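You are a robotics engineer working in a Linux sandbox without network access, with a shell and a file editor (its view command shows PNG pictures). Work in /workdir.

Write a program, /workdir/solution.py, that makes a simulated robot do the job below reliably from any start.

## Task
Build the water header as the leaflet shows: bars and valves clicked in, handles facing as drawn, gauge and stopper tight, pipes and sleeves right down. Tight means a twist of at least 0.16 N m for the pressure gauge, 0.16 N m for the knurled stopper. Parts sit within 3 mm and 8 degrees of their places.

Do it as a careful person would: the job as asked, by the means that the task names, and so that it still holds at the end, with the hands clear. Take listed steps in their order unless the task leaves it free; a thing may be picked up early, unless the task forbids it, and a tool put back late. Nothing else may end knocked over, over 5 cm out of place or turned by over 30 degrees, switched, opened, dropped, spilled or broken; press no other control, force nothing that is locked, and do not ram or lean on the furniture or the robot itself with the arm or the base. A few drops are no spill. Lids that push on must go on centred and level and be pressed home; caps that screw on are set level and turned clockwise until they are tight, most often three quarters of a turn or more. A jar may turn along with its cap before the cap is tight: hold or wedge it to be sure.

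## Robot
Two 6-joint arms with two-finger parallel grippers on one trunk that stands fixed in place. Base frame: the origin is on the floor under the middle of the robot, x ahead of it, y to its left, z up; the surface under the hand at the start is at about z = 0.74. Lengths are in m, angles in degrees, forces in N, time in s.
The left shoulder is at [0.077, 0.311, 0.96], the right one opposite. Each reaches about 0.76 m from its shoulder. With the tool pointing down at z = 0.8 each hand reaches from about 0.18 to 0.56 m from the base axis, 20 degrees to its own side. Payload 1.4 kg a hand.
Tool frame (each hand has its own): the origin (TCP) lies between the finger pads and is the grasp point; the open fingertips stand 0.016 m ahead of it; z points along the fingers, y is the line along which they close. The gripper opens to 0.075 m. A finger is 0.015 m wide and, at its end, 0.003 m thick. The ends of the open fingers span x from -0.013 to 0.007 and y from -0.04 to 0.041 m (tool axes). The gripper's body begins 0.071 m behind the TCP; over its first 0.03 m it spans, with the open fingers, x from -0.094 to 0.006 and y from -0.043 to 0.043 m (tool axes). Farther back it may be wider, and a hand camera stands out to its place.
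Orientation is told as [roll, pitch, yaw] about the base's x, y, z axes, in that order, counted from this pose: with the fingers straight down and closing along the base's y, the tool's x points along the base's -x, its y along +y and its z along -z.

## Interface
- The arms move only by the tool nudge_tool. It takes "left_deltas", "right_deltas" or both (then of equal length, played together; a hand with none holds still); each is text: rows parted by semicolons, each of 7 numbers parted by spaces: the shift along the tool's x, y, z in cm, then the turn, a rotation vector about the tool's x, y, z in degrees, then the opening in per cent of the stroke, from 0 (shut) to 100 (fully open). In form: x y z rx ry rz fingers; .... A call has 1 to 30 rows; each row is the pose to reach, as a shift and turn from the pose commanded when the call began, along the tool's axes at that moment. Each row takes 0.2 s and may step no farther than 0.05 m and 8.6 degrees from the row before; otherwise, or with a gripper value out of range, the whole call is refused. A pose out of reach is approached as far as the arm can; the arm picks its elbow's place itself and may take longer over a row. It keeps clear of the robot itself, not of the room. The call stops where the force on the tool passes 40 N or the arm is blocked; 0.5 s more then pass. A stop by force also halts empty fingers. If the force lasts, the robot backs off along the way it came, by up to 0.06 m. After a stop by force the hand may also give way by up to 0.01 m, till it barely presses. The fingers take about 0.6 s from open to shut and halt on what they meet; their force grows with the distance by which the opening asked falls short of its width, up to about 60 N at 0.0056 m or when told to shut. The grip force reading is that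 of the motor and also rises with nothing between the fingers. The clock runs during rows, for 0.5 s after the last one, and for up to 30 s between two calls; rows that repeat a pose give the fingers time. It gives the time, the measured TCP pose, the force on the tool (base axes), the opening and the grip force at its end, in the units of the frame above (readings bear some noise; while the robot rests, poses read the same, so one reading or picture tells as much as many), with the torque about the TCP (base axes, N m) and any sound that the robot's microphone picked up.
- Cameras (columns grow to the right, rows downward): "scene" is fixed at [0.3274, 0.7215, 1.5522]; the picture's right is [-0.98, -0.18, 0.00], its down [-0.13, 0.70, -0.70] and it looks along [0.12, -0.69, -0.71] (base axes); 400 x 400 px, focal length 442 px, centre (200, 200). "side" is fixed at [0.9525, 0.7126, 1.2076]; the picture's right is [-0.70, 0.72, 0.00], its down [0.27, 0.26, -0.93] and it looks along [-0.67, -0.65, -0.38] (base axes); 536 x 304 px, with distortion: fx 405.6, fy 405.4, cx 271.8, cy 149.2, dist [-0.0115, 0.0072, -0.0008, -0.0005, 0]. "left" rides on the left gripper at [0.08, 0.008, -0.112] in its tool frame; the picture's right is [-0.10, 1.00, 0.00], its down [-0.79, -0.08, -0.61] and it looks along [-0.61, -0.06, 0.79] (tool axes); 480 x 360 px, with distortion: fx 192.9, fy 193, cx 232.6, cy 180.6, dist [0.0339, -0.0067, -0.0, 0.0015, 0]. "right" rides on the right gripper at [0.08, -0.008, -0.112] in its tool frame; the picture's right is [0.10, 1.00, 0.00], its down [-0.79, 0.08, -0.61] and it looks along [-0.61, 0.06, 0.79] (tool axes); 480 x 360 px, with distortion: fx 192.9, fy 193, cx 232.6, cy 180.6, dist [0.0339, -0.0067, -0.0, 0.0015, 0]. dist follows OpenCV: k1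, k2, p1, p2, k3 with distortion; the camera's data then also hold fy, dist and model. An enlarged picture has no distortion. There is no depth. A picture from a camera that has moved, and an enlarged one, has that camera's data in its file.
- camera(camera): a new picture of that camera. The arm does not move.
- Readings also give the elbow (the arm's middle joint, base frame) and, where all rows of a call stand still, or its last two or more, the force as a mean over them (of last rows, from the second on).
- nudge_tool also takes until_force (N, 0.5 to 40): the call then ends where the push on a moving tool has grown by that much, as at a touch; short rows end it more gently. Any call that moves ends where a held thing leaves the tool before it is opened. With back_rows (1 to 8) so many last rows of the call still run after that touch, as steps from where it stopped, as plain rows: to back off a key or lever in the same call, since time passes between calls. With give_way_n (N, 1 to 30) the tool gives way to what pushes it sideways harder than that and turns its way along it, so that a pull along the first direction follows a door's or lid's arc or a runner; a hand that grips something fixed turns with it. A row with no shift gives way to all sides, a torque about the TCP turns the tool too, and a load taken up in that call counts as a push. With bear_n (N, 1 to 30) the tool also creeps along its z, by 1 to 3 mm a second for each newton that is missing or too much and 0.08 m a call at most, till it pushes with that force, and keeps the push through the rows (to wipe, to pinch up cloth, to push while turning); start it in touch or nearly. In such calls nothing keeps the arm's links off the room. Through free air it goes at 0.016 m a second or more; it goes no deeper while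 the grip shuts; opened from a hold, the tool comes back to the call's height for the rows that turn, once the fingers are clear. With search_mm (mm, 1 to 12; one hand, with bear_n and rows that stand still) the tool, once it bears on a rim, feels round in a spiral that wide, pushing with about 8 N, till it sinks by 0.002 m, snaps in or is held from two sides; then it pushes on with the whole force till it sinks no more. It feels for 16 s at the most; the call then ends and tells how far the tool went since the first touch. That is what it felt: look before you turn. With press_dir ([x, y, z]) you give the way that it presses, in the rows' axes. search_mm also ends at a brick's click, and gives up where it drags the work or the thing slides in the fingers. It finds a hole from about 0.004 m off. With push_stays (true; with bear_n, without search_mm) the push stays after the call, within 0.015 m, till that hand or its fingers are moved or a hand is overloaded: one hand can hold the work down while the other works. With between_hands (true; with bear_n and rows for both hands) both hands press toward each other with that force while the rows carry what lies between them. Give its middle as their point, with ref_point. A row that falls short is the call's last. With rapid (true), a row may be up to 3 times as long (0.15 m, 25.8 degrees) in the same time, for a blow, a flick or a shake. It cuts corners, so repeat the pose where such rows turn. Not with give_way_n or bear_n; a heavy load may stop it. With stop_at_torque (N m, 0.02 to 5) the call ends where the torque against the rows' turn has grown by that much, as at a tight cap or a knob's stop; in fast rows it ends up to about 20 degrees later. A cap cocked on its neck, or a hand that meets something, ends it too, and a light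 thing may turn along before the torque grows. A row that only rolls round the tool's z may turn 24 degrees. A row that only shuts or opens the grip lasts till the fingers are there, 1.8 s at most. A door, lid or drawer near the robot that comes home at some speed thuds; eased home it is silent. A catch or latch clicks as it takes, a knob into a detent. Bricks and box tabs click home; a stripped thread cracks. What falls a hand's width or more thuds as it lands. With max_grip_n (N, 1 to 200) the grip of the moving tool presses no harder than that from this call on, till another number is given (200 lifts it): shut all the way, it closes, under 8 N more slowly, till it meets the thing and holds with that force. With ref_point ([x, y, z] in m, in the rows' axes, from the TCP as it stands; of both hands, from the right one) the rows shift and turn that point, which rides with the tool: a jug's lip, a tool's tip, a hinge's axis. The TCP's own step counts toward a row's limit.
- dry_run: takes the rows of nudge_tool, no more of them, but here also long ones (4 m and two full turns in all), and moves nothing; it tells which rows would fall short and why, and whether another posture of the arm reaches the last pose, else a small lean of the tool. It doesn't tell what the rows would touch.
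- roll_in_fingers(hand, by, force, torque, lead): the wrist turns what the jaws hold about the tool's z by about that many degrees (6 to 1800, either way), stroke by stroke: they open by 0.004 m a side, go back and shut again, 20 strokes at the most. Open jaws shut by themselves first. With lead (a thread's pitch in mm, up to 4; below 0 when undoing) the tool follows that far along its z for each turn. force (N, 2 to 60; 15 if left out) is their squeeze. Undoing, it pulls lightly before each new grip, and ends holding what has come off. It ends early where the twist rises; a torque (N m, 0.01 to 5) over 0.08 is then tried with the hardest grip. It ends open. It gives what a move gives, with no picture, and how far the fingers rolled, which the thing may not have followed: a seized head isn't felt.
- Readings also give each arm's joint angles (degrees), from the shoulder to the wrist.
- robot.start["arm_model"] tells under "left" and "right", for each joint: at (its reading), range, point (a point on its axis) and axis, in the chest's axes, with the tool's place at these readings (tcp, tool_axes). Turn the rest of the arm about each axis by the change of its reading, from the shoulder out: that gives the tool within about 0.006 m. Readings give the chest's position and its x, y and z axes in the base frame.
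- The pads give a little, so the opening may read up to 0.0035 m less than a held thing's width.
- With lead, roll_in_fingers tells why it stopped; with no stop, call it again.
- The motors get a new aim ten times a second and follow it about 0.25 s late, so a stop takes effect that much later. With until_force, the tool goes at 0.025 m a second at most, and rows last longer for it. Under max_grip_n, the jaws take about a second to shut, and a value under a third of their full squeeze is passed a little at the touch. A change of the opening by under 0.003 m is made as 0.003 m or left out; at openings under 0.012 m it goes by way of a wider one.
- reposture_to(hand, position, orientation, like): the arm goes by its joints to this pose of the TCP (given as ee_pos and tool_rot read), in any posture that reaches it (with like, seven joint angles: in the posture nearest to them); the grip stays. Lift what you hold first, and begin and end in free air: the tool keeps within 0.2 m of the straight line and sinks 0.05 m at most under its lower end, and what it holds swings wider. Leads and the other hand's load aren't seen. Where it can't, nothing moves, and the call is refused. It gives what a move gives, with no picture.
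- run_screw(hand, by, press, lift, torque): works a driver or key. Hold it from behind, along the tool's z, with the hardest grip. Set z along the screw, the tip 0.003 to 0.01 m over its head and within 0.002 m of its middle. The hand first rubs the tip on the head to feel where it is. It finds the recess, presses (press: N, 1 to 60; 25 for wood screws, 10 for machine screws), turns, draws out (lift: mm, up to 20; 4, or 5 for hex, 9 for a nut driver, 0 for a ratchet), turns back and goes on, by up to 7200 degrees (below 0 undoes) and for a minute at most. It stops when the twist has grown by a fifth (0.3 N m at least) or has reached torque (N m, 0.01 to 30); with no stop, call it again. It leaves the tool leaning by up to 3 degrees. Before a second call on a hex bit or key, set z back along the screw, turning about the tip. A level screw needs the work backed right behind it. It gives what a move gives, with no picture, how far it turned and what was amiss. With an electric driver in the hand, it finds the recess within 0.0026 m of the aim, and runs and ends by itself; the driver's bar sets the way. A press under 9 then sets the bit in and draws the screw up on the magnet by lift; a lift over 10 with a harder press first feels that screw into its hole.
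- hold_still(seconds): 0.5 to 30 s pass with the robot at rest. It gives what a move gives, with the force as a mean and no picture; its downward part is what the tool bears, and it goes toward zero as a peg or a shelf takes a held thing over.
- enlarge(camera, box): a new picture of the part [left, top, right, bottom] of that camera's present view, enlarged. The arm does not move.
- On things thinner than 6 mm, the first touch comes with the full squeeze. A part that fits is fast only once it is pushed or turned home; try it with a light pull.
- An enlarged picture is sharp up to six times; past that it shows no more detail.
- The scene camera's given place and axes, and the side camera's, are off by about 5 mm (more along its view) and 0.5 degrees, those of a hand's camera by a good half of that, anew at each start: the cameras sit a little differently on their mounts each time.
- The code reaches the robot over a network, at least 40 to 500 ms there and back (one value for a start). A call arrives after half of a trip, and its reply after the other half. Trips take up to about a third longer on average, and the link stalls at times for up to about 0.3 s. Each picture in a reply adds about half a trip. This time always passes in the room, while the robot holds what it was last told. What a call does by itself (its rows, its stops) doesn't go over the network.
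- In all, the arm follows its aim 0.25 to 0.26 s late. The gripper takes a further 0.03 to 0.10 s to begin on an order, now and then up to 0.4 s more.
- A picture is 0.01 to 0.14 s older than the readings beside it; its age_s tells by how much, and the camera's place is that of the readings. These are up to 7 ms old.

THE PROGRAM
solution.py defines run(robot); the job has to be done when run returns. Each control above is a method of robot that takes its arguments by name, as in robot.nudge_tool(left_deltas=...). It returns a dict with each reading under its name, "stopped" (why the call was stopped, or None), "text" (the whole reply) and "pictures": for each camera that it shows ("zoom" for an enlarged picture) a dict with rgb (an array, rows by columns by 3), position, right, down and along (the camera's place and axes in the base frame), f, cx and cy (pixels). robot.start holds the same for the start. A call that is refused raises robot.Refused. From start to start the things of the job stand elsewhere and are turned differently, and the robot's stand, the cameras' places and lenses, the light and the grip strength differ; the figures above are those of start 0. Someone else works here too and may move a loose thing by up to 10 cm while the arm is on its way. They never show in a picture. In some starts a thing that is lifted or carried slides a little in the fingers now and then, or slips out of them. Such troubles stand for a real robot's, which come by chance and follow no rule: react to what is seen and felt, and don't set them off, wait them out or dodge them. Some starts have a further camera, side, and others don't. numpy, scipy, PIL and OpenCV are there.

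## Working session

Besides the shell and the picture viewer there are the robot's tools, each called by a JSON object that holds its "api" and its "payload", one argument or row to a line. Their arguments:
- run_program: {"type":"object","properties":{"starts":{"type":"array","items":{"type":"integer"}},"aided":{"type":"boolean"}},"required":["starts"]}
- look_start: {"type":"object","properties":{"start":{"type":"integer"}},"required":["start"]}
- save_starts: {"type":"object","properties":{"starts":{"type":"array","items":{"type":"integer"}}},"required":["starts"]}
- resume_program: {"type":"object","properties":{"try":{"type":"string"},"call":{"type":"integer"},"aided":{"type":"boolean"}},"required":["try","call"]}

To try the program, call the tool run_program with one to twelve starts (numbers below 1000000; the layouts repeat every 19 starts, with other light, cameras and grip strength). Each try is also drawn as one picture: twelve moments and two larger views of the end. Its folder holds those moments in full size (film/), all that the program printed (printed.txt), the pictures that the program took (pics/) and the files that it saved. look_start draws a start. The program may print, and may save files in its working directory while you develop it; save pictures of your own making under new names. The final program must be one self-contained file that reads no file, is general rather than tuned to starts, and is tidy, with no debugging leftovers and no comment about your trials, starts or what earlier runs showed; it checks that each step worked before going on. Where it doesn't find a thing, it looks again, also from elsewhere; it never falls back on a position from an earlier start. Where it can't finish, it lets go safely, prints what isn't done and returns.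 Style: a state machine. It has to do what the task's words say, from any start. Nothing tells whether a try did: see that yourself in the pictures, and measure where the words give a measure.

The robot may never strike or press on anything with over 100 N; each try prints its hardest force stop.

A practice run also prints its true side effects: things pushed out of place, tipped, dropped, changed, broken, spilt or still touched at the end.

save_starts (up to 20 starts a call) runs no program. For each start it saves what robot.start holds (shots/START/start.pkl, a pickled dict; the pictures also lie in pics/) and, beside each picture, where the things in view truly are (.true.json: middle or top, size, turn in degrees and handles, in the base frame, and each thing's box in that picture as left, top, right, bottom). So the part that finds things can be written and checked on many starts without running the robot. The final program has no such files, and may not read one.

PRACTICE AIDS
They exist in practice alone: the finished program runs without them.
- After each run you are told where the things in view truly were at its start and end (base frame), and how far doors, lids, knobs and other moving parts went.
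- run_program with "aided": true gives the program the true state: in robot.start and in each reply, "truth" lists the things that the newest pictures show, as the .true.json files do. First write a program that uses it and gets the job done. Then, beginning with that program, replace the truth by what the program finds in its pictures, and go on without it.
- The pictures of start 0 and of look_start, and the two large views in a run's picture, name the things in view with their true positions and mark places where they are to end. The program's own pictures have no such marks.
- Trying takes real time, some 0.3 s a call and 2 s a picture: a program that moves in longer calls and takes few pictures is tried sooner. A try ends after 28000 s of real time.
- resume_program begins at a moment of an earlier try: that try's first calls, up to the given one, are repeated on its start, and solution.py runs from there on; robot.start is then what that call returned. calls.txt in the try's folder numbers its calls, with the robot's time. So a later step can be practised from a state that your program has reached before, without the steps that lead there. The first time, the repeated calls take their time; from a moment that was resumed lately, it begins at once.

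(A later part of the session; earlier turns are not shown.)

```bash
cd /workdir && cat src/70_job*
```

```text
# ---------------------------------------------------------------- the job

State = Enum("State", "CALIBRATE SURVEY CHOOSE INSPECT PICK FETCH SET_DOWN ENTER FASTEN CHECK RECOVER REVIEW FINISH DONE")

# Poses of the left hand (x, y, z, azimuth, tilt) from which its camera sees all of its side; the right hand mirrors them.
SURVEY = np.array([(0.40, 0.10, 1.00, -15, 10), (0.27, 0.13, 1.00, -25, 2), (0.52, 0.12, 0.98, -20, 25),
                   (0.42, 0.30, 1.00, 0, 10), (0.40, 0.42, 0.97, -60, 25), (0.27, 0.36, 1.00, 0, 2),
                   (0.42, 0.17, 0.97, 50, 25), (0.43, 0.44, 1.00, 8, 10), (0.54, 0.36, 0.98, 5, 25)])


class Job(Hands):
    """The state machine: each state is a method that gives the next state."""

    MOST_SETBACKS, MOST_FAILURES, HEMMED_IN = 30, 10, 6.0

    def __init__(self, robot):
        super().__init__(robot)
        self.state, self.seats, self.seat, self.move, self.suspect = State.CALIBRATE, [], None, None, None
        self.shunned, self.fetched, self.doubted, self.reviewed = [], [], [], False
        self.surveys = self.reviews = self.setbacks = 0

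    def step(self):
        """Goes through one state; whatever goes wrong in it leads to a recovery."""
        try:
            self.state = getattr(self, "on_" + self.state.name.lower())()
        except Exception as setback:
            print("setback:", setback)
            self.note_failure()
            self.state = State.RECOVER if self.setbacks < self.MOST_SETBACKS else State.FINISH

    def note_failure(self):
        """Counts a failure against the seat, and shuns the pose of the hand at which it came about."""
        self.setbacks += 1
        if self.seat and self.state is not State.RECOVER:
            self.seat.failures += 1
        if self.state in (State.PICK, State.FETCH, State.SET_DOWN, State.ENTER, State.FASTEN):
            frame = self.move.start if self.state is State.PICK else self.move.end
            self.shunned.append((self.move.arm, frame @ self.move.grip))

    @property
    def loose(self):
        seated = [seat.part for seat in self.seats]
        return [body for body in self.things if body.name in KINDS and body not in seated]

    def doubtful(self, part):
        """Whether a small part needs a closer look, as it is lying, showed poorly, or is where the hand has failed."""
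        missed = any(norm(tool[:3, 3] - part.middle) < 0.035 for _, tool in self.shunned)
        return part.shape.size < 0.05 and not part.inspected and (missed or part.frame[2, 2] < 0.9 or part.quality < 0.2)

    def visit(self, arm, stop):
        """Takes a picture from a pose of the survey, if the hand can get there."""
        x, y, z, azimuth, tilt = stop
        side = np.sign(SHOULDER[arm.hand][1])
        frame = leaning(np.array([x, side * y, z]), side * azimuth * DEG, tilt * DEG)
        if slack(arm.model.joints(frame)) > DEG and clearances(arm, frame[None], arm.opening, self.obstacles(arm))[0] > 0.02:
            with suppress(Setback):
                self.travel(arm, frame)
                return [self.snap(arm)]
        return []

    def plan(self, seat):
        """The cheapest first move for a seat; None if no part can be brought there."""
        if seat.part:
            return Planner(self, seat.part, self.shunned).regrip(seat)
        parts, moves = [part for part in self.loose if part.name == seat.name], []
        for part in sorted(parts, key=lambda part: (part.frame[2, 2] < 0.9, -part.quality)):
            if not any(move.cost < 5 for move in moves):
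                moves += filter(None, [self.first_move(part, seat)])
        best = min(moves, key=lambda move: move.cost + 20 * move.rough, default=None)
        if best and best.risk < self.HEMMED_IN:
            return best
        return next(filter(None, map(self.make_room, parts)), best)

    def make_room(self, part):
        """A move that takes away the loose part that most hinders the taking of another; None if none is to blame."""
        def risk(without):
            return Planner(self, part, self.shunned, without).start().giving.min()

        skin = carry(part.frame, part.shape.skin(8 * MM))
        gaps = {other: Scene([other]).distance(skin).min() for other in self.loose if other is not part}
        near = sorted((other for other in gaps if gaps[other] < 0.05), key=gaps.get)
        if not near or not risk(near) + 3 < risk([]):
            return None
        moves = (self.first_move(other, None) for other in sorted(near, key=lambda other: risk([other])))
        return next((move for move in moves if move and move.risk < self.HEMMED_IN), None)

    def first_move(self, part, seat):
        """The first move of a part toward a seat, or to a free place; if it is hard to take, it is fetched out once."""
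        move = Planner(self, part, self.shunned).move(seat)
        if move and (move.risk < self.HEMMED_IN or any(norm(part.middle - place) < 0.035 for place in self.fetched)):
            return move
        rough = Fetcher(self, part, self.shunned).move(None)
        return rough if rough and (not move or rough.risk < move.risk - 1.5) else move

    def vacate(self, seat):
        """Forgets the part in a seat, with all that it carried."""
        for other in self.seats:
            if seat in other.chain:
                other.vacate()

    # ---- the states

    def on_calibrate(self):
        """Finds where the cameras sit on the hands, the colour of the light, and the board."""
        firsts = []
        for arm in self.arms:
            views = self.visit(arm, SURVEY[5]) + self.visit(arm, SURVEY[1]) + self.visit(arm, SURVEY[0])
            self.learn_tint(arm, views)
            fingers = []
            for opening in (0.035, STROKE):
                self.grip(arm, opening)
                fingers.append(self.snap(arm, [130, 100, 340, 258]))
            self.calibrate_camera(arm, fingers)
            firsts.append(views[-1])
            self.park(arm)
        self.find_board(firsts)
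        self.seats = leaflet(self.board)
        return State.SURVEY

    def on_survey(self):
        """Charts all loose things anew; a part that has gone missing may be in the seat that was tried."""
        stops = SURVEY + bool(self.surveys) * RNG.uniform(-1, 1, SURVEY.shape) * [0.03, 0.04, 0.02, 15, 2]
        self.surveys, tours = self.surveys + 1, []
        self.park_both()
        for arm in self.arms:
            arm.model.forget(0.15)
            self.grip(arm, STROKE)
            tours.append([view for stop in stops for view in self.visit(arm, stop)])
            self.park(arm)
        views = [view for pair in zip_longest(*tours) for view in pair if view]
        loose = self.loose
        self.things = [body for body in self.things if body not in loose and body.name not in self.furniture]
        self.review(views[:14], 2)
        self.find_furniture(views)
        self.review(views, 2)
        self.find_parts(views + self.views, self.region())
        for seat in self.seats:
            if seat.tried and seat.ready and not seat.part and self.missing([seat.name]):
                seat.part, seat.tried = Body(seat.name, KINDS[seat.name].shape, seat.home, doubt(1, 1, 1, 1)), False
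                self.things.append(seat.part)
                self.doubted.append(seat)
        return State.CHOOSE

    def on_choose(self):
        """Chooses the next seat in the leaflet's order, a part for it, and the part's first move."""
        self.doubted = [seat for seat in self.doubted if seat.part]
        if self.doubted:
            self.seat = self.doubted.pop(0)
            return State.CHECK
        waiting = [seat for seat in self.seats if not seat.done and seat.ready and seat.failures < self.MOST_FAILURES]
        if not waiting:
            return State.FINISH if self.reviewed else State.REVIEW
        waiting = [seat for seat in waiting if seat.stage == waiting[0].stage]
        strays = [part for part in self.loose if part.shape.size < 0.05
                  and within(carry(inverse(self.board.frame), part.middle), BOARD_SPAN)]
        options = chain(((None, self.first_move(part, None)) for part in strays),
                        ((seat, self.plan(seat)) for seat in waiting))
        self.seat, self.move = next((option for option in options if option[1]), (None, None))
        parts = [part for part in self.loose if (part is self.move.part if self.move else part.name == waiting[0].name)]
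        self.suspect = next(filter(self.doubtful, parts), None)
        if self.suspect:
            return State.INSPECT
        if self.move:
            return State.PICK
        self.seat = waiting[0]
        self.seat.failures += 2
        return State.CHECK if self.seat.part else State.SURVEY

    def on_inspect(self):
        self.inspect(self.suspect)
        return State.CHOOSE

    def on_pick(self):
        move, seat = self.move, self.seat
        self.park(self.other(move.arm))
        self.views, self.clicks, self.reviewed = [], 0, False
        self.approach(move)
        self.clasp(move, KINDS[move.part.name].squeeze)
        if seat and seat.part:
            self.post_watcher(move, seat)
            return State.FASTEN
        self.lift(move)
        return State.FETCH if move.rough else State.ENTER if move.stand is None else State.SET_DOWN

    def on_fetch(self):
        if self.seat:
            self.seat.failures += 1
        self.lay_down(self.move)
        self.suspect, self.move = self.move.part, None
        self.fetched.append(self.suspect.middle)
        return State.INSPECT

    def on_set_down(self):
        if self.seat:
            self.seat.failures += self.move.part.name != self.seat.name
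        self.set_down(self.move)
        return State.CHOOSE

    def on_enter(self):
        self.enter(self.move, self.seat)
        self.seat.part = self.move.part
        self.seat.part.inspected = True
        return State.FASTEN

    def on_fasten(self):
        """Makes a part fast; one that had to be drawn off again is entered anew."""
        move, seat = self.move, self.seat
        fasten = {THREAD: self.screw_home, BARB: self.seat_pipe, SLIDE: self.slide_on}.get(seat.fitting, self.press_home)
        fasten(move, seat)
        if seat.part:
            self.release(move)
            return State.CHECK
        seat.failures += 1
        if seat.failures % 3 == 0:
            raise Setback("the %s jams" % seat.name)
        return State.ENTER

    def on_check(self):
        """Sees how a part sits; if something was heard to pop out, the bar under it is pressed again."""
        seat, self.move, clicks, self.clicks = self.seat, None, self.clicks, 0
        seat.fast |= clicks > 0 and bool(seat.fitting.pushes)
        if clicks < 0:
            seat.chain[0].fast = seat.chain[0].done = False
        if not self.examine(seat):
            self.vacate(seat)
            raise Setback("the %s isn't in its seat" % seat.name)
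        seat.judge()
        return State.CHOOSE

    def on_recover(self):
        """Empties the hands: a part that is in its seat stays there, any other is put on the bench."""
        move, seat = self.move, self.seat
        seated = bool(move and seat and seat.part)
        if move and move.arm.held:
            self.command(move.arm, [move.arm.sent] * 3)
            with suppress(Setback):
                self.check_hold(move)
        if move and move.arm.held and not seated:
            with suppress(Setback):
                self.park(self.other(move.arm))
            self.lay_down(Planner(self, move.part, []).retreat(move))
        elif move and (move.arm.held or seated):
            self.release(move)
        self.move = None
        if seated:
            return State.CHECK
        return State.SURVEY if self.seats else State.CALIBRATE

    def on_review(self):
        """Looks the whole header over; seats that seem amiss are then checked, and those given up get a second round."""
        self.reviewed, self.reviews, self.seat = True, self.reviews + 1, None
        for seat in self.seats if self.reviews == 1 else ():
            seat.failures //= 2
        taken = [seat for seat in self.seats if seat.done]
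        parts, middle = [seat.part for seat in taken], carry(self.board.frame, 0.09 * Z)
        self.park_both()
        for arm in self.arms:
            self.post(arm, middle, parts, [self.other(arm).eye], (0.25, 0.36))
        for seat in taken:
            seat.part.loosen(0.4, 0.7, 0.5, 1.5 * (seat.fitting is not CLIP))
            self.allow_play(seat, 0.7)
        self.fit([self.zoom(arm, [middle] + [part.middle for part in parts]) for arm in self.arms], 2)
        self.doubted = [seat for seat in taken if not seat.sound or (seat.part.seen > 0.05 and seat.part.support < 0.3)]
        return State.CHOOSE

    def on_finish(self):
        """Lets go of anything still held where it rests, takes the hands away, and tells what isn't done."""
        for arm in self.arms:
            with suppress(Setback, self.robot.Refused):
                if arm.held:
                    self.glide(arm, shifted(arm.frame, (BENCH_Z - arm.held.middle[2]) * Z), step=5 * MM, until_force=12)
                    self.release(self.move)
                self.park(arm)
        undone = [seat.name for seat in self.seats if not (seat.done and seat.fast)] if self.seats else ["everything"]
        print("not done: " + ", ".join(undone) if undone else "the header is built")
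        return State.DONE


def run(robot):
    job = Job(robot)
    while job.state is not State.DONE:
        job.step()
```

```bash
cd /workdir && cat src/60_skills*
```

```text
# ---------------------------------------------------------------- handling parts

class Hands(Chart):
    """Takes parts, sets them down, and fits them into their seats."""

    HOVER = 11 * MM
    TIGHT = 0.22

    def track(self, arms, part, points, spreads, carriers=()):
        """Finds a part anew in enlarged pictures; it is sought farther afield if it or what it sits on doesn't show well."""
        views, frame = [self.zoom(arm, points) for arm in arms], part.frame
        holder = next((arm for arm in arms if arm.held is part), None)
        for scale, searches in ((1, 1), (3, 2)):
            part.loosen(*np.multiply(spreads, scale))
            for carrier in carriers:
                carrier.loosen(*np.multiply((0.1, 0.02, 0.1, 0.02), scale ** 2))
            self.fit(views, searches, looseness=0.3 * scale)
            if holder and spreads[1] * scale > 0.5 and self.has_slid(holder, views):
                part.loosen(1, 1, 1, 1)
                self.fit(views)
            if min(body.support for body in (part, *carriers)) > 0.48:
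                break
        if part.support < 0.3:
            part.frame = frame
            if holder:
                holder.hold(part)
            raise Setback("the %s doesn't show where it should" % part.name)

    def has_slid(self, arm, views):
        """Whether views show a held part clearly better after a slide or a swing between the pads; if so, it is put there."""
        part, stills = arm.held, [view.still() for view in views]
        for still in stills:
            still.hidden = np.zeros_like(still.hidden)
        cov = turned_doubt(np.diag(np.array([4 * MM, MM, 4 * MM, DEG, 5 * DEG, DEG]) ** 2), arm.frame[:3, :3]) + doubt(0, 7, 0, 0)
        slid = Body(part.name, part.shape, part.frame, cov)
        Fit(stills, [body for body in self.bodies if body is not part] + [slid], [slid]).run(2)
        moved = norm(carry(slid.frame, part.shape.hull) - carry(part.frame, part.shape.hull)).max()
        if slid.support < part.support + 0.04 or moved < 2.5 * MM or slid.seen < 0.7 * part.seen:
            return False
        part.frame = slid.frame
        arm.hold(part)
        return True

    def post(self, arm, point, through, eyes=(), span=(0.17, 0.42), ghosts=()):
        """Has a hand's camera look at a point, from another side than some eyes."""
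        for frame in islice(self.viewpoints(arm, point, through, eyes, span, ghosts), 0, 24, 3):
            with suppress(Setback):
                self.travel(arm, frame)
                return self.look(arm, 2)
        raise Setback("the %s hand finds no place to look from" % arm.hand)

    def inspect(self, part):
        """Looks at a doubtful part from close by, and finds anew what lies there."""
        arm, point, views, eyes = self.arms[int(part.middle[1] < 0)], part.middle, [], []
        self.park(self.other(arm))
        self.things.remove(part)
        self.things.append(Body("unknown", UNKNOWN, pose(point)))
        for _ in range(3):
            with suppress(Setback):
                views.append(self.post(arm, point, self.things[-1:], eyes, (0.15, 0.26)))
                views.append(self.zoom(arm, self.things[-1].surround(25 * MM)))
                eyes.append(arm.eye)
        self.things.pop()
        known = len(self.things)
        self.find_parts(views, point[:2] + [[-0.05], [0.05]])
        for body in self.things[known:]:
            body.inspected = True
        self.views += views

    # ---- taking and leaving

    def check_hold(self, move):
        if move.arm.width < move.width - 6 * MM:
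            move.arm.let_go()
            raise Setback("the %s has slipped from the hand" % move.part.name)

    def check_grasp(self, move, above):
        """Makes sure that a part, as it now lies in the fingers, can be brought to a frame and on to the end of its move."""
        self.check_hold(move)
        arm, frames = move.arm, np.array([above, move.end]) @ move.arm.grasp
        room = clearances(arm, frames[1:], move.width, self.obstacles(arm, with_other=False))[0]
        if slack(arm.model.joints(frames)).min() < 0 or room < -3 * MM:
            raise Setback("the %s has slid too far in the fingers" % move.part.name)

    def lane(self, move, frame):
        """The shift that takes the hand from a grip at a frame clear of the part, and the opening for it.

        Both are chosen to leave the fingers the most room; the upright way comes first, as the arm errs most in height.
        """
        scene, alone, options = Scene(self.things), Scene([move.part]), []
        ahead = unit(np.cross(frame[:3, 1], Z))
        for way in unit(np.array([Z, Z + 0.3 * ahead, Z - 0.3 * ahead, Z - frame[:3, 2], -frame[:3, 2]])):
            shifts = np.outer(np.arange(15) * 5 * MM, way)
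            frames = shifted(frame, shifts)
            free = slack(move.arm.model.joints(frames))
            reach = max(np.argmin(np.r_[free > 2 * DEG, False]) - 1, 3)
            clear = alone.distance(carry(frames, hand_probes(0)[:, :3])).min(1)
            last = min(reach, 7 + np.argmax(np.r_[clear[7:] > 10 * MM, True]))
            for opening in np.minimum(move.opening + np.array([0, 6, 13]) * MM, STROKE):
                probes = hand_probes(opening)
                gaps = scene.distance(carry(frames[:last + 1], probes[:, :3]), 0.06) - probes[:, 3]
                cost = np.log(np.exp(-gaps[1:] / (2 * MM)).sum() + 2) + 0.6 * angle_between(way, Z) + 15 * opening
                cost += 2 * np.clip(1 - clear[last] / (10 * MM), 0, 1) + 4 * np.clip(1 - free[last] / (9 * DEG), 0, 1)
                options.append((cost, shifts[last], opening))
        return min(options, key=lambda option: option[0])[1:]

    def approach(self, move):
        """Brings the open fingers round a part."""
        arm, part = move.arm, move.part
        part.put(move.start)
        shift, opening = self.lane(move, part.frame @ move.grip)
        self.grip(arm, opening)
        self.travel(arm, shifted(part.frame @ move.grip, shift))
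        for body in self.furniture.values():
            body.loosen(2, 0.01, 0.01, 0.7)
        lean = 0.7 if part.frame[2, 2] > 0.99 else 2
        part.loosen(3, 0.7, lean, 3)
        self.look(arm, 2)
        bias = np.zeros(3)
        for _ in range(3):
            self.track([arm], part, part.surround(12 * MM), (1, 0.3, lean / 2, 1))
            if norm(difference(part.frame, move.start)[:3]) > 15 * MM:
                raise Setback("the %s has moved" % part.name)
            miss = self.close_in(move, shift, bias)
            if norm(difference(part.frame @ move.grip, arm.frame)[:3]) < 4.5 * MM:
                return
            bias = bias + 0.7 * np.clip(miss, -5 * MM, 5 * MM) * [1, 1, 0]
            self.glide(arm, shifted(arm.frame, shift))
        raise Setback("the fingers don't get round the %s" % part.name)

    def close_in(self, move, shift, bias):
        """Takes the open hand down its lane, with a bias, and steers it to the grip; gives by how much it missed the lane."""
        arm, part = move.arm, move.part
        goal = shifted(part.frame @ move.grip, bias)
        if norm(np.cross(difference(goal, arm.frame)[:3], unit(shift))) > 5 * MM:
            self.glide(arm, shifted(goal, shift), step=5 * MM)
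        self.glide(arm, shifted(goal, 0.8 * shift), goal, step=7 * MM, free=False)
        self.track([arm], part, part.surround(12 * MM), (0.5, 0.2, 0.3, 0.5))
        miss = difference(part.frame @ move.grip, arm.frame)[:3]
        for tolerance in (1.2 * MM, 3.2 * MM) if miss[2] > -16 * MM else ():
            self.steer(arm, pose(), part.frame @ move.grip, np.array([0.7, 0.7, 1, 0.01, 0.01, 0.01]), tolerance)
        return miss - shift * miss[2] / shift[2]

    def clasp(self, move, squeeze):
        """Shuts the fingers on a part, which centres it between the pads."""
        arm, part = move.arm, move.part
        self.grip(arm, 0, squeeze)
        self.command(arm, [arm.sent])
        if not -5 * MM < arm.width - move.width < (11 if move.rough else 2) * MM:
            self.release(move)
            raise Setback("the fingers didn't close on the %s as they should" % part.name)
        offset = difference(inverse(part.frame @ move.grip) @ arm.frame, pose())
        part.put(arm.frame @ inverse(move.grip @ twist_pose(offset * [1, 0, 1, 0, 1, 0])))
        arm.hold(part)
        part.cov = doubt(0.7, 0.7, 1, 1)

    def lift(self, move):
        arm, part = move.arm, move.part
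        arm.weight = KINDS[part.name].weight
        self.glide(arm, shifted(arm.frame, 14 * MM * Z), shifted(arm.frame, LIFT * Z), step=8 * MM)
        self.check_hold(move)
        if not move.rough:
            self.track([arm], part, part.surround(18 * MM), (1, 1, 1.5, 1.5))

    def unclasp(self, arm, opening):
        arm.let_go()
        self.relax(arm)
        self.grip(arm, opening)

    def release(self, move):
        shift, opening = self.lane(move, move.arm.frame)
        self.unclasp(move.arm, opening)
        self.glide(move.arm, shifted(move.arm.frame, shift), step=9 * MM)

    def carry_to(self, move, frame):
        """Brings a held part to a frame, and sees how it lies in the fingers there."""
        arm, part = move.arm, move.part
        self.check_grasp(move, frame)
        self.travel(arm, frame @ arm.grasp)
        self.check_hold(move)
        part.loosen(1, 1, 1.5, 1.5)
        self.look(arm)
        self.track([arm], part, part.surround(18 * MM), (0.7, 0.7, 1, 1))

    def lower(self, move, frame):
        """Lowers a held part onto the bench at a frame, and leaves it there."""
        arm = move.arm
        self.glide(arm, shifted(frame, 8 * MM * Z) @ arm.grasp)
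        arm.weight = 0
        self.glide(arm, shifted(frame, -5 * MM * Z) @ arm.grasp, step=4 * MM, free=False)
        self.release(move)

    def lay_down(self, move):
        """Puts a part on the bench without a look at how it lies in the fingers."""
        self.travel(move.arm, shifted(move.end, LIFT * Z) @ move.arm.grasp)
        self.lower(move, move.end)

    def set_down(self, move):
        part = move.part
        self.carry_to(move, shifted(move.end, LIFT * Z))
        self.check_grasp(move, shifted(move.end, 8 * MM * Z))
        self.lower(move, move.end)
        part.put(shifted(move.stand, (part.frame - move.end)[:3, 3] * [1, 1, 0]))
        part.cov = doubt(4, 0.3, 0.5 if move.stand[2, 2] > 0.9 else 3, 4)
        self.look(move.arm, 2)
        self.track([move.arm], part, part.surround(20 * MM), (1, 0.1, 0.2, 1))
        part.inspected = part.support > 0.55

    # ---- seats

    @staticmethod
    def scope(seat, part):
        """The points that a picture should hold while a part goes into its seat."""
        if part.shape.size > 0.05:
            return part.surround(10 * MM)
        return np.vstack([carry(seat.sunk(0), 0.025 * np.vstack([np.eye(3), -np.eye(3)])), part.middle])

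    def post_watcher(self, move, seat, anew=False):
        """Has the free hand's camera look at a seat from the side; if anew, from another one than before."""
        arm, part = move.arm, move.part
        ghosts = arm.ghosts(seat.target(part, min(seat.fitting.depth, 0.02)) @ arm.grasp)
        eyes = [arm.eye] + [self.other(arm).eye] * anew
        self.post(self.other(arm), seat.sunk(0)[:3, 3], (part, seat.carrier), eyes, ghosts=ghosts)
        self.watch(seat, part, (1, 1, 1, 1))

    def watch(self, seat, part, spreads=(0.3, 0.3, 0.3, 0.2)):
        if seat.fitting in (BARB, SLIDE):
            seat.carrier.rock(seat.pivot, 0.4 * spreads[2])
        self.track(self.arms, part, self.scope(seat, part), spreads, [seat.carrier])

    def hover(self, arm, seat):
        """Glides down to where the shoulder alone should take a held part into the mouth of its seat."""
        q = arm.model.joints(seat.target(arm.held, 0) @ arm.grasp)
        q[1] += self.HOVER / arm.levers(q, inverse(arm.grasp)[:3, 3])[1, 2]
        if seat.depth(arm.held) > -0.02:
            self.glide(arm, shifted(arm.frame, (seat.depth(arm.held) + 0.03) * Z), step=7 * MM)
        self.glide(arm, arm.model.frame(q), step=6 * MM)
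        self.watch(seat, arm.held, (0.7, 0.7, 1, 0.5))

    def line_up(self, arm, seat, bias):
        """Steers a held part until lowering the shoulder will take it into the mouth of its seat, with a bias."""
        part, fitting = arm.held, seat.fitting
        for _ in range(7):
            if seat.entered(part):
                return
            if norm(arm.miss(inverse(arm.grasp), seat.target(part, 0), True)[0][:2]) > 7 * MM:
                self.hover(arm, seat)
            target = shifted(seat.target(part, 0), bias)
            if self.steer(arm, inverse(arm.grasp), target, np.r_[1, 1, 1, fitting.levers], fitting.play, True):
                return
            self.watch(seat, part)

    def sink(self, arm, seat):
        """Lowers a held part by the shoulder until it is in the mouth of its seat or on the rim."""
        for _ in range(0 if seat.entered(arm.held) else 3):
            self.swing(arm, max(arm.miss(inverse(arm.grasp), seat.target(arm.held, 8 * MM), True)[2], 1.7 * DEG))
            if seat.depth(arm.held) > -1.5 * MM:
                break
        self.watch(seat, arm.held, (0.5, 1, 1, 0.5))

    def enter(self, move, seat):
        """Takes a held part into the mouth of its seat; where it lands on the rim tells where to aim next."""
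        arm, part, fitting, misses = move.arm, move.part, seat.fitting, [np.zeros(3)]
        seat.carrier.loosen(0.4, 0.3, 0.7, 0.2)
        self.carry_to(move, seat.sunk(-0.03) @ spun(seat.spin(move.end)))
        seat.tried = True
        for attempt in range(12):
            arm.weight = KINDS[part.name].weight
            if attempt % 3 == 0:
                self.post_watcher(move, seat, attempt > 0)
            self.check_grasp(move, seat.sunk(-self.HOVER) @ spun(seat.spin(move.end)))
            if attempt % 3 == 0 or seat.depth(part) > 3 * MM:
                self.hover(arm, seat)
            bias = (attempt > 3) * 0.7 * fitting.play * turn(2.4 * attempt * Z)[0] - np.mean(misses, 0)
            self.line_up(arm, seat, bias)
            self.sink(arm, seat)
            miss = difference(part.frame, seat.sunk(0))[:3] - bias
            misses.append(np.clip(miss, -2 * fitting.play, 2 * fitting.play) * [1, 1, 0])
            if fitting.pushes and not seat.entered(part) and seat.aside(part) < fitting.play + 0.7 * MM:
                self.push(arm, seat, 8 * MM, fitting.pushes[min(attempt, 1)])
            if seat.entered(part) or self.clicks > 0:
                return
        raise Setback("the %s doesn't go into its seat" % part.name)

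    def push(self, arm, seat, depth, force):
        """Pushes a held part toward a depth in its seat; a bar is kept against the tall end of its clips."""
        arm.weight = 0
        self.shove(arm, seat.target(arm.held, depth) @ arm.grasp, force, seat.home[:3, 1] if seat.fitting is CLIP else None)
        self.watch(seat, arm.held, (0.7, 2, 1, 0.5))

    def press_home(self, move, seat):
        """Pushes harder and harder until a part is home, or the arm can do no more."""
        pushes = seat.fitting.pushes
        for force in pushes:
            self.push(move.arm, seat, seat.fitting.depth, force)
            seat.fast |= self.clicks > 0
            if self.stopped or (seat.fast and seat.filled and (self.clicks or force > pushes[0])):
                break

    def seat_pipe(self, move, seat):
        """Pushes a pipe down; if it jams on the barb it is drawn off again, and else it is stood upright."""
        self.press_home(move, seat)
        if seat.depth(move.part) > 12 * MM:
            self.right_up(move.arm, seat)
        else:
            self.glide(move.arm, shifted(move.arm.frame, 35 * MM * Z), step=5 * MM)
            seat.vacate()

    def right_up(self, arm, seat):
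        """Draws the middle of a pipe over its valve's port, a little harder each time that it doesn't follow."""
        point, strain = carry(inverse(arm.grasp), seat.part.shape.middle), np.zeros(6)
        levers, rest = arm.levers(arm.q, point), arm.rest()
        give = levers.T @ (levers / STIFFNESS[:, None])
        for _ in range(6):
            if norm(seat.overhang) < 1.3 * MM:
                break
            strain = strain - arm.strain(arm.q, np.linalg.solve(give, seat.overhang), point)
            self.strive(arm, np.array([rest + strain + DRAG * np.clip(strain / (0.3 * DEG), -1, 1)] * 3))
            self.watch(seat, seat.part, (0.7, 0.3, 1.5, 0.3))

    def slide_on(self, move, seat):
        """Takes a loose ring well onto its pipe, from where it slides down by itself."""
        arm, part = move.arm, move.part
        self.glide(arm, shifted(arm.frame, -max(15 * MM - seat.depth(part), 4 * MM) * Z), step=4 * MM, free=False)

    def sweep(self, move, seat):
        """The least and the most spin about a seat's axis that the hand can reach from where it is."""
        arm, angles = move.arm, np.arange(-20, 21) * 6 * DEG
        frames = turned(self.centred(move, seat), np.outer(angles, seat.home[:3, 2]), seat.home[:3, 3])
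        room = clearances(arm, frames, move.opening, self.obstacles(arm, [move.part]), margin=SAG)
        free = slack(arm.model.joints(frames))
        blocked = np.nonzero((free < min(12 * DEG, free[20])) | (room < min(6 * MM, room[20] - MM)))[0]
        ends = np.max(blocked[blocked < 20] + 1, initial=0), np.min(blocked[blocked > 20] - 1, initial=40)
        return angles[list(ends)] + self.hand_spin(move, seat, arm.frame)

    def centred(self, move, seat):
        """The frame in which the hand, at its present spin, rightly grips a part that is nearly down."""
        return seat.sunk(seat.fitting.depth - 1.5 * MM) @ spun(self.hand_spin(move, seat, move.arm.frame)) @ move.grip

    def circle_to(self, move, seat, spin, frame, force):
        """Takes the hand round a seat's axis to a spin, as if it began at a frame, and pushes down on the way."""
        arm = move.arm
        angle = spin - self.hand_spin(move, seat, frame)
        angles = np.linspace(0, angle, int(abs(angle) / (6.5 * DEG)) + 2)[1:]
        path = arm.model.joints(turned(frame, np.outer(angles, seat.home[:3, 2]), seat.home[:3, 3]))
        aims = arm.aims(path) + arm.strain(path, -force * Z, np.zeros(3))
        self.strive(arm, np.vstack([aims, aims[-1]]))
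        if self.stopped:
            raise Setback("the hand was stopped while it turned the %s" % move.part.name)

    @staticmethod
    def hand_spin(move, seat, frame):
        """The spin of a hand's frame about a seat, counted near to the one at which the move ends."""
        planned = seat.spin(move.end)
        return planned + wrap(seat.spin(frame @ inverse(move.grip)) - planned)

    def stroke(self, move, seat, start, end, squeeze):
        """Goes open to one spin, shuts with a force if there is one and turns to another; gives the twist felt there."""
        arm = move.arm
        self.circle_to(move, seat, start, self.centred(move, seat), 0)
        if squeeze:
            self.steer(arm, pose(), self.centred(move, seat), np.array([1, 1, 0.8, 0.01, 0.01, 0.01]), 2.8 * MM, taps=3)
            self.grip(arm, 0, squeeze)
            if arm.width < move.width - 6 * MM:
                raise Setback("the %s is no longer between the fingers" % move.part.name)
        self.circle_to(move, seat, end, self.centred(move, seat), 3 * bool(squeeze))
        twist = arm.torque[2]
        if squeeze:
            self.unclasp(arm, move.opening)
        return twist

    def screw_home(self, move, seat):
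        """Turns a part in with a grip that slips once it is down, and then with harder ones until it is tight."""
        arm, part = move.arm, move.part
        self.park(self.other(arm))
        low, high = self.sweep(move, seat)
        if high - low < 25 * DEG:
            raise Setback("there is no room to turn the %s" % part.name)
        gentle = squeeze = 0.38 / move.width
        self.grip(arm, 0, 1.5 * gentle)
        self.circle_to(move, seat, low, arm.frame, 3)
        self.unclasp(arm, move.opening)
        part.frame, near = seat.target(part, seat.fitting.depth - 1.5 * MM), min(low + 36 * DEG, high)
        free, tight = [self.stroke(move, seat, near, low, 0) + 0.035] * 2, 0
        for count in range(int(5.5 * 2 * np.pi / (high - low)) + 12):
            if count % 4 == 0:
                part.cov = doubt(0.3, 1.5, 0.5, 1)
                self.fit([self.zoom(arm, part.surround(35 * MM))])
            twist = self.stroke(move, seat, high if squeeze == gentle else near, low, squeeze)
            excess = twist - np.median(free)
            tight = (tight + (excess > self.TIGHT)) * (excess > 0.07)
            if tight == 2:
                seat.fast = True
                return
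            free += [twist] * bool(excess < 0.05 and len(free) < 8)
            growth = np.interp(excess, (0.03, 0.07, 0.12, self.TIGHT, 0.3), (0.6, 1.25, 1.35, 1.1, 1))
            squeeze = squeeze * growth if squeeze * growth > 1.15 * gentle else gentle
            squeeze = min(squeeze, 3.3 * gentle)

    @staticmethod
    def allow_play(seat, angle):
        """Allows for a lean of the valve under a seat, with all that it carries up to there."""
        if seat.fitting in (BARB, SLIDE):
            for each in seat.chain[1:]:
                each.part.rock(seat.pivot, angle)

    def examine(self, seat):
        """Finds how a part that has been let go sits, from new sides if need be; tells whether it is in its seat."""
        part = seat.part
        spin, perched = spun(seat.spin(part.frame)), [seat.sunk(np.clip(seat.depth(part), 0, seat.fitting.depth - 3 * MM))]
        guesses = [frame @ spin for frame in [seat.home] + perched * (not seat.filled)] + [part.frame] * (not seat.entered(part))
        points = carry(np.array(guesses), part.shape.hull).reshape(-1, 3)
        for attempt in range(4):
            if attempt:
                arm = self.arms[attempt % 2]
                self.post(arm, carry(guesses[0], part.shape.middle), (part, seat.carrier), [self.other(arm).eye])
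            views, found = [self.zoom(arm, np.vstack([points + 12 * MM, points - 12 * MM])) for arm in self.arms], []
            for guess in guesses:
                part.frame, part.cov = guess, doubt(0.5, 1.5, 1.2, 3)
                self.allow_play(seat, 0.7)
                self.fit(views, 2)
                found.append((part.support * (part.seen > 0.06), part.frame, part.cov))
            support, part.frame, part.cov = max(found, key=lambda finding: finding[0])
            if support > 0.45 and (seat.entered(part) or attempt > 1):
                return seat.entered(part)
        return False
```

```bash
cd /workdir && cat src/50_chart* src/35_finder*
```

```text
# ---------------------------------------------------------------- charting the bench


class Chart(Cell):
    """Finds the things on the bench in the views of a survey."""

    def __init__(self, robot):
        super().__init__(robot)
        self.board, self.furniture, self.views = None, {}, []

    def learn_tint(self, arm, views):
        """Takes the colour of the bare strip of bench before the robot."""
        strip = np.c_[RNG.uniform([0.22, -0.45], [0.36, 0.5], (900, 2)), np.full(900, BENCH_Z)]
        colours = []
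        for view in views:
            pixels = view.project(strip)[0]
            columns, rows = pixels[view.shows(pixels)].astype(int).T
            colours.append(view.rgb[rows, columns])
        arm.tint = np.median(colour_features(np.vstack(colours)), 0)
        for view in views:
            view.adapt(arm.tint)

    @contextmanager
    def recalling(self, views):
        """Thinks of the arms, for a while, as standing where they stood for some views."""
        now = [(arm, arm.q, arm.width) for arm in self.arms]
        for view in views:
            self.recall(view)
        yield
        for arm, q, arm.width in now:
            arm.take(q)

    def review(self, views, searches=1):
        for view in views:
            with self.recalling([view]):
                self.fit([view], searches)

    def trial(self, views, frame):
        """Fits a board and both hands to views; gives the board and what would be learnt, but keeps nothing."""
        board, before = Body("board", BOARD, frame, doubt(20, 0.01, 0.01, 4)), self.memory()
        self.things.append(board)
        with self.recalling(views):
            self.fit_once(views, 4, 0.3)
        self.things.pop()
        learnt = self.memory()
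        self.remember(before)
        return board, learnt

    def find_board(self, views):
        """Finds the board with one view of each arm; it then anchors everything else."""
        region = np.array([[0.35, -0.2], [0.7, 0.2]])
        frames = [frame for view in 2 * views for frame in Finder([view]).hunt_flat(BOARD, region)[:3]]
        boards = [self.trial(views, frame)[0] for frame in frames]
        if not any(board.support > 0.5 for board in boards):
            raise Setback("the board isn't in sight")
        board, learnt = self.trial(views, max(boards, key=lambda board: board.support ** 3 * board.seen).frame)
        self.remember(learnt)
        self.board, board.cov = board, None
        self.things += [board, Body("rack", RACK, board.frame)]

    def best(self, finder, name, shape, frames, cov, ground=None):
        """Fits a shape to the edges from each of some frames; gives the body that suits edges and colours best."""
        bodies = [Body(name, shape, frame, cov) for frame in frames]
        for body in bodies:
            views = sorted(finder.views, key=lambda view: -view.sight(body))[:6]
            Fit(views, self.things + [body], [body]).run(2).commit()
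            self.rate(body, finder, ground)
        return max(bodies, key=lambda body: body.merit, default=None)

    def rate(self, body, finder, ground):
        """Quality tells how well a body suits the pictures; merit also counts how much of them it accounts for."""
        if body.shape.flat:
            body.merit = body.quality = finder.score(body.frame[None], body.shape.swatches)[0][0] * body.support
        else:
            total, area = finder.cover(body, self.things)
            fault = ground.fault(body.shape, body.frame) if ground else 0
            body.quality = total / (area + 300) * body.support * max(1 - fault, 0)
            body.merit = body.quality * np.sqrt(area) * (1.15 if body.frame[2, 2] > 0.95 else 1)

    def finder(self, views):
        finder = Finder([view.still() for view in views])
        for body in self.things:
            if body.shape.crisp.any():
                finder.explain(body)
        return finder

    def region(self, low=(-9, -9), high=(9, 9)):
        """A part of the bench, given from the board's middle."""
        return self.board.frame[:2, 3] + np.clip([low, high], *BENCH_SPAN)

    def front_places(self):
        """Points on the strip of bench before the board."""
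        return np.array(list(product(self.board.frame[0, 3] - [0.245, 0.2, 0.155], np.arange(-0.24, 0.25, 0.08), [BENCH_Z])))

    def find_furniture(self, views):
        """Finds the leaflet and the trays, which are turned no more than a little."""
        self.find_flat(views, "leaflet", LEAFLET, self.region((0.08, -0.25), (9, 0.25)))
        self.find_flat(views, "pipe tray", PIPE_TRAY, self.region((-0.22, 0.22), (0.15, 0.48)))
        self.find_flat(views, "parts tray", PARTS_TRAY, self.region((-0.22, -0.48), (0.15, -0.22)))

    def find_flat(self, views, name, shape, region):
        """Finds a piece of furniture in a region; the first time, the pipes help to tell their tray."""
        finder, before = self.finder(views), [self.furniture[name].frame] if name in self.furniture else []
        sought = FULL_PIPE_TRAY if shape is PIPE_TRAY and not before else shape
        body = self.best(finder, name, sought, before + list(finder.hunt_flat(sought, region)), doubt(8, 0.01, 0.01, 3))
        if body is None:
            raise Setback("the %s isn't in sight" % name)
        body.shape, self.furniture[name] = shape, body
        self.things.append(body)

    def missing(self, names=KINDS):
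        """The names of the parts that haven't been found, one for each."""
        found = [body.name for body in self.things]
        return [name for name in names for _ in range(KINDS[name].count - found.count(name))]

    def candidates(self, finder, ground, name, region):
        """The best body of a kind at each likely place, until there are enough good ones; a bar is tried on all its sides."""
        shape, bodies, cov = KINDS[name].shape, [], doubt(2, 2, 5, 5)
        for _, seeds in zip(range(10), finder.places(shape, region)):
            body = self.best(finder, name, shape, finder.hunt(shape, ground, seeds), cov, ground)
            if shape.long and body.quality > 0.1:
                body = self.best(finder, name, shape, body.frame @ pose(axes=shape.postures), cov, ground)
            bodies.append(body)
            good = [body for body in bodies if body.quality > 0.27]
            if len(good) and len(finder.distinct(shape, np.array([b.frame for b in good]), 9)) >= len(self.missing([name])):
                break
        return bodies

    @staticmethod
    def settle(body, ground):
        """Stands a nearly upright part right up, and lifts a small one out of the ground."""
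        shape = body.shape
        if shape.reversible and body.frame[2, 2] < 0:
            body.frame = body.frame @ KINDS[body.name].twins[-1]
        if body.frame[2, 2] > np.cos((14 if shape.reversible else 6) * DEG) and shape.size < 0.05:
            body.frame = turned(body.frame, turn_vector(turn_onto(body.frame[:3, 2], Z)), body.middle)
            body.cov = doubt(1, 0.7, 0.5, 2)
        gap = ground.gaps(shape, body.frame[None], ground.low)[0][0]
        if -5 * MM < gap < (3 * MM if shape.reversible else 0):
            body.frame = shifted(body.frame, -gap * Z)

    def find_parts(self, views, region):
        """Finds the parts that are missing: the big before the small, and the plain cases first."""
        finder, ground, names, pool = self.finder(views), Ground(self.things), list(KINDS), []
        rounds = ((names[:2], 0.2, 0), (names[2:4], 0.2, 0), (names[4:], 0.17, 0), (names, 0.13, 1), (names, 0.09, 0))
        for group, least, finder.colour_rank in rounds:
            for name in dict.fromkeys(self.missing(group)):
                pool += self.candidates(finder, ground, name, region)
            while True:
                open_ones = [body for body in pool if body.quality > least and body.name in self.missing(group)]
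                if not open_ones:
                    break
                chosen = max(open_ones, key=lambda body: body.merit)
                self.settle(chosen, ground)
                self.things.append(chosen)
                finder.explain(chosen)
                pool.remove(chosen)
                for body in pool:
                    if norm(body.middle - chosen.middle) < body.shape.size + chosen.shape.size:
                        self.rate(body, finder, ground)
# ---------------------------------------------------------------- finding things

TELLING = np.array([0, 1, 1, 1.3, 2, 2, 0.7, 2, 0.3, 1, 0.6, 1])


def within(points, region):
    return ((points[..., :2] > region[0]) & (points[..., :2] < region[1])).all(-1)


class Finder:
    """Searches views for the pose at which a shape covers the most of its own colours and the least of the bench."""

    def __init__(self, views):
        self.views, self.colour_rank, self.votes = views, 0, [self.ballot(view) for view in views]

    @staticmethod
    def ballot(view):
        """Each pixel's vote for each material; wood, and a dial in shadow, are told from the ground around them."""
        def over_ground(values, window):
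            return values - cv2.blur(values * wooden, (window, window)) / (cv2.blur(wooden, (window, window)) + 1e-3)

        votes = VOTES[view.likeness(cv2.GaussianBlur(view.rgb, (0, 0), 0.6))].astype(np.int16)
        wooden = (votes[..., ANY] < -50) * ~view.hidden * np.float32(1)
        red, blue, bright = np.moveaxis(colour_features(view.rgb) - view.tint.astype(np.float32), -1, 0)
        paleness = np.minimum(over_ground(blue - red, int(view.f / 3)) - 0.14, over_ground(bright, int(view.f / 3)) + 0.05)
        votes[..., WOOD] = np.clip(600 * over_ground(bright, 35), -100, 100) * wooden
        votes[..., PAPER] = np.clip(500 * (blue - red - 0.22), -100, 100)
        votes[..., PALE] = np.maximum(votes[..., PALE], np.clip(700 * paleness, -100, 70) * wooden - 100 * (1 - wooden))
        votes = cv2.GaussianBlur(votes, (0, 0), 0.7).astype(np.int8)
        votes[view.hidden] = votes[[0, -1]] = votes[:, [0, -1]] = 0
        return votes

    def explain(self, body):
        """A known body takes the votes of the pixels that it accounts for."""
        solids = [points for points, kind in zip(body.corners(), body.shape.material) if kind not in (WOOD, SHADE)]
        for view, votes in zip(self.views, self.votes):
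            margin = int(1.5 + 1.5 * MM * view.f / norm(body.middle - view.eye))
            votes[view.mask(solids, margin) & (votes[..., ANY] > -55)] = 0

    def score(self, frames, swatches):
        """For each frame, the weighted votes for some swatches, and the weight of all that vote at all."""
        return np.hstack([self.poll(batch, *swatches) for batch in batches(frames, 150000 // len(swatches[0]))])

    def poll(self, frames, points, normals, materials, signs):
        total, weight = np.zeros((2, len(frames)))
        middle, size = carry(frames, points.mean(0)), np.ptp(points, axis=0).max()
        world = carry(frames, points).astype(np.float32)
        for view, votes in zip(self.views, self.votes):
            pixels, depth = view.project(middle)
            some = np.nonzero(view.holds(pixels, -0.5 * size * view.f / depth[:, None]) & (depth > 0.03))[0]
            local = (world[some] - view.eye.astype(np.float32)) @ view.frame[:3, :3].astype(np.float32)
            scale = np.float32(view.f) / np.maximum(local[..., 2], 1e-3)
            column, row = (np.clip(local[..., i] * scale + np.float32(view.centre[i] + 0.5), 0, view.size[i] - 1)
                           .astype(np.int32) for i in (0, 1))
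            facing = np.einsum("ni,nij->nj", unit(view.eye - middle[some]), frames[some, :3, :3]) @ normals.T > 0.1
            cast = votes[row, column, np.where(facing, materials, ANY)] * signs
            share = np.minimum(view.f / depth[some] / 600, 1.3) ** 2 / 100
            total[some] += share * cast.mean(-1)
            weight[some] += share * abs(cast).mean(-1)
        return total, weight

    def cover(self, body, others):
        """The votes of the pixels in which a body would show among others, and the number of those pixels."""
        scene, total, area = Scene(others + [body]), 0.0, 1.0
        for view, votes in zip(self.views, self.votes):
            if view.sight(body) > 100:
                pixels = np.clip(view.project(carry(body.frame, body.shape.hull))[0], 0, view.size - 1).astype(int)
                low, high = pixels.min(0), pixels.max(0) + 1
                stride = 1 + int(np.sqrt((high - low).prod() / 900))
                pixels = np.mgrid[low[0]:high[0]:stride, low[1]:high[1]:stride].reshape(2, -1).T
                _, solid, material, _ = scene.cast(view.eye, view.rays(pixels))
                weights = TELLING[material] * stride ** 2 * (solid >= len(scene.solids) - len(body.shape.solids))
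                total += weights @ votes[pixels[:, 1], pixels[:, 0], material] / 100
                area += weights @ view.shows(pixels)
        return total, area

    def places(self, shape, region):
        """Clusters of points over the bench that most views show in a shape's main colour, the plainest first."""
        material, points = shape.swatches[2][self.main_swatches(shape)[0]], [np.zeros((0, 3))]
        for view, votes in zip(self.views, self.votes):
            pixels = np.argwhere(votes[..., material] > 40)[:, ::-1]
            if len(pixels):
                rays = view.rays(RNG.choice(pixels, 5000) + RNG.uniform(-0.5, 0.5, (5000, 2)))
                heights = BENCH_Z + RNG.uniform(0.002, 0.04 + min(2 * shape.size, 0.05), len(rays))
                points.append(view.eye + rays * ((heights - view.eye[2]) / np.minimum(rays[:, 2], -0.01))[:, None])
        points = np.vstack(points)
        points = points[within(points, region)]
        total, weight = self.score(pose(points), (0 * Z[None], Z[None], np.array([material]), 1))
        order = np.argsort(-total / (weight + 0.7))
        points, merits = points[order], (total / (weight + 0.7))[order]
        while len(points) and merits[0] > 0.15:
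            near = norm((points - points[0])[:, :2]) < 0.012 + 0.5 * shape.size
            yield points[near & (merits > 0.6 * merits[0])]
            points, merits = points[~near], merits[~near]

    def main_swatches(self, shape):
        """The swatches of the colour by which a shape is sought: its most telling one, or the next in rank."""
        materials = shape.swatches[2]
        weights = np.bincount(materials, TELLING[materials])
        colours = np.argsort(-weights)[:(weights > 20).sum()]
        return np.nonzero(materials == colours[self.colour_rank % len(colours)])[0]

    def scatter(self, shape, ground, seeds):
        """Random frames in which a shape rests on the ground and has a swatch of its main colour over a seed."""
        count = int(20000 * shape.size)
        own = shape.swatches[0][RNG.choice(self.main_swatches(shape), count)]
        axes = turn(np.outer(RNG.uniform(-np.pi, np.pi, count), Z)) @ RNG.choice(shape.postures, count)
        return ground.rested(shape, pose(RNG.choice(seeds, count) - (axes @ own[..., None])[..., 0], axes))

    @staticmethod
    def grid(region):
        """Level frames all over a region of the bench that are turned no more than a little."""
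        steps = [np.arange(low, high, 14 * MM) for low, high in region.T] + [[BENCH_Z], np.arange(-27, 28, 6) * DEG]
        rows = np.stack(np.meshgrid(*steps), -1).reshape(-1, 4)
        return pose(rows[:, :3], turn(np.outer(rows[:, 3], Z)))

    def climb(self, shape, ground, frames, schedule):
        """Improves frames by random steps, and thins them out on the way; the best come first."""
        def merit(tries):
            total = self.score(tries, shape.swatches)[0]
            return total if shape.flat else total - abs(total) * ground.fault(shape, tries)

        half = (shape.high - shape.low) / 2
        spread = np.r_[0.004 + 0.12 * half, np.clip(0.007 / np.sqrt(half @ half - half ** 2), 0, 0.25)]
        spread[2:5] *= not shape.flat
        merits = merit(frames)
        for keep, size in schedule:
            frames = self.distinct(shape, frames[np.argsort(-merits)], keep)
            twists = RNG.normal(size=(len(frames), 30, 6)) * spread * size * RNG.uniform(0.3, 1.6, (30, 1))
            twists *= RNG.random(twists.shape) < 0.6
            twists[:, 0] = 0
            tries = frames[:, None] @ twist_about(twists, shape.middle)
            merits = merit(tries.reshape(-1, 4, 4)).reshape(len(frames), -1)
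            frames, merits = tries[np.arange(len(frames)), merits.argmax(1)], merits.max(1)
        return frames[np.argsort(-merits)]

    def hunt_flat(self, shape, region):
        """Likely frames of a flat shape in a region, the best first."""
        frames = self.climb(shape, None, self.grid(region), ((70, 0.6), (30, 0.5), (14, 0.3), (9, 0.2), (7, 0.1)))
        return frames[within(carry(frames, shape.middle), region)]

    def hunt(self, shape, ground, seeds):
        """Likely frames of a part that has its main colour at some seeds."""
        frames = self.climb(shape, ground, self.scatter(shape, ground, seeds), ((16, 1), (10, 1), (6, 0.7), (4, 0.5)))
        frames = np.concatenate([frames, self.variants(shape, ground, frames[0])])
        frames = self.climb(shape, ground, frames, ((16, 0.8), (12, 0.6), (8, 0.5), (5, 0.3), (4, 0.15)))
        frames = self.distinct(shape, frames, 3)
        if shape.round:
            upright = ground.rested(shape, pose(carry(frames[:1], shape.middle)))
            frames = self.distinct(shape, np.concatenate([upright, frames]), 4)
        return frames

    @staticmethod
    def variants(shape, ground, frame):
        """Other ways in which a shape might lie at the place of a frame."""
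        longest = np.argmax(shape.high - shape.low)
        spins = frame[:3, :3] @ turn(np.outer(np.arange(4) * np.pi / 2, np.eye(3)[longest]))
        axes = [spins, turn(np.pi * Z) @ spins]
        if longest != 1:
            axes.append(turn(np.outer(np.arange(8) * np.pi / 4, Z)))
        axes = np.concatenate(axes)
        frames = pose(carry(frame, shape.centroid) - axes @ shape.centroid, axes)
        return np.concatenate([frames, ground.rested(shape, frames)])

    @staticmethod
    def distinct(shape, frames, count):
        """The first frames that differ clearly from those before them."""
        marks = carry(frames, shape.middle)
        axes = frames[:, :3, 2:3] if shape.round else frames[:, :3, :3]
        left, chosen = np.arange(len(frames)), []
        while len(left) and len(chosen) < count:
            chosen.append(left[0])
            agree = (axes[left] * axes[left[0]]).sum(1)
            alike = (abs(agree) if shape.reversible else agree).min(1) > 0.85
            left = left[(norm(marks[left] - marks[left[0]]) > 0.004 + 0.3 * min(shape.size, 0.06)) | ~alike]
        return frames[chosen]


class Ground:
    """Maps of the heights on which a thing may rest: the least and the most that they can be."""

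    CELL = 2 * MM

    def __init__(self, bodies):
        self.level, self.high = np.full((2, 600, 900), BENCH_Z, np.float32)
        for body in bodies:
            if body.shape.material[0] == WOOD:
                for corners, material in zip(body.corners(), body.shape.material):
                    outline, top = cv2.convexHull(self.cells(corners)[:, ::-1].copy()), corners[:, 2].max()
                    if material == SHADE:
                        cv2.fillConvexPoly(self.level, outline, top - HOLE_DEPTH)
                    else:
                        for heights in (self.high, self.level)[:1 + (material == WOOD)]:
                            cv2.fillConvexPoly(heights, outline, top)
        self.low, self.high = cv2.erode(self.level, np.ones((5, 5))), cv2.dilate(self.high, np.ones((3, 3)))

    def cells(self, points):
        return np.clip((points[..., :2] + [0, 0.9]) / self.CELL + 0.5, 0, [599, 899]).astype(np.int32)

    def gaps(self, shape, frames, *maps):
        """How far a shape is above each of some maps, at each frame."""
        points = carry(frames, np.vstack([shape.swatches[0][::2], shape.hull]))
        rows, columns = np.moveaxis(self.cells(points), -1, 0)
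        return [(points[..., 2] - heights[rows, columns]).min(-1) for heights in maps]

    def fault(self, shape, frames):
        """How much a shape floats or is sunk; 1 is too much to be believed."""
        low, high = self.gaps(shape, frames, self.low, self.high)
        return (np.maximum(high - MM, 0) + np.maximum(-low - MM, 0)) / (16 * MM)

    def rested(self, shape, frames):
        """The same frames, raised or lowered until a shape touches the ground."""
        return shifted(frames, np.multiply.outer(-self.gaps(shape, frames, self.low)[0], Z))
```

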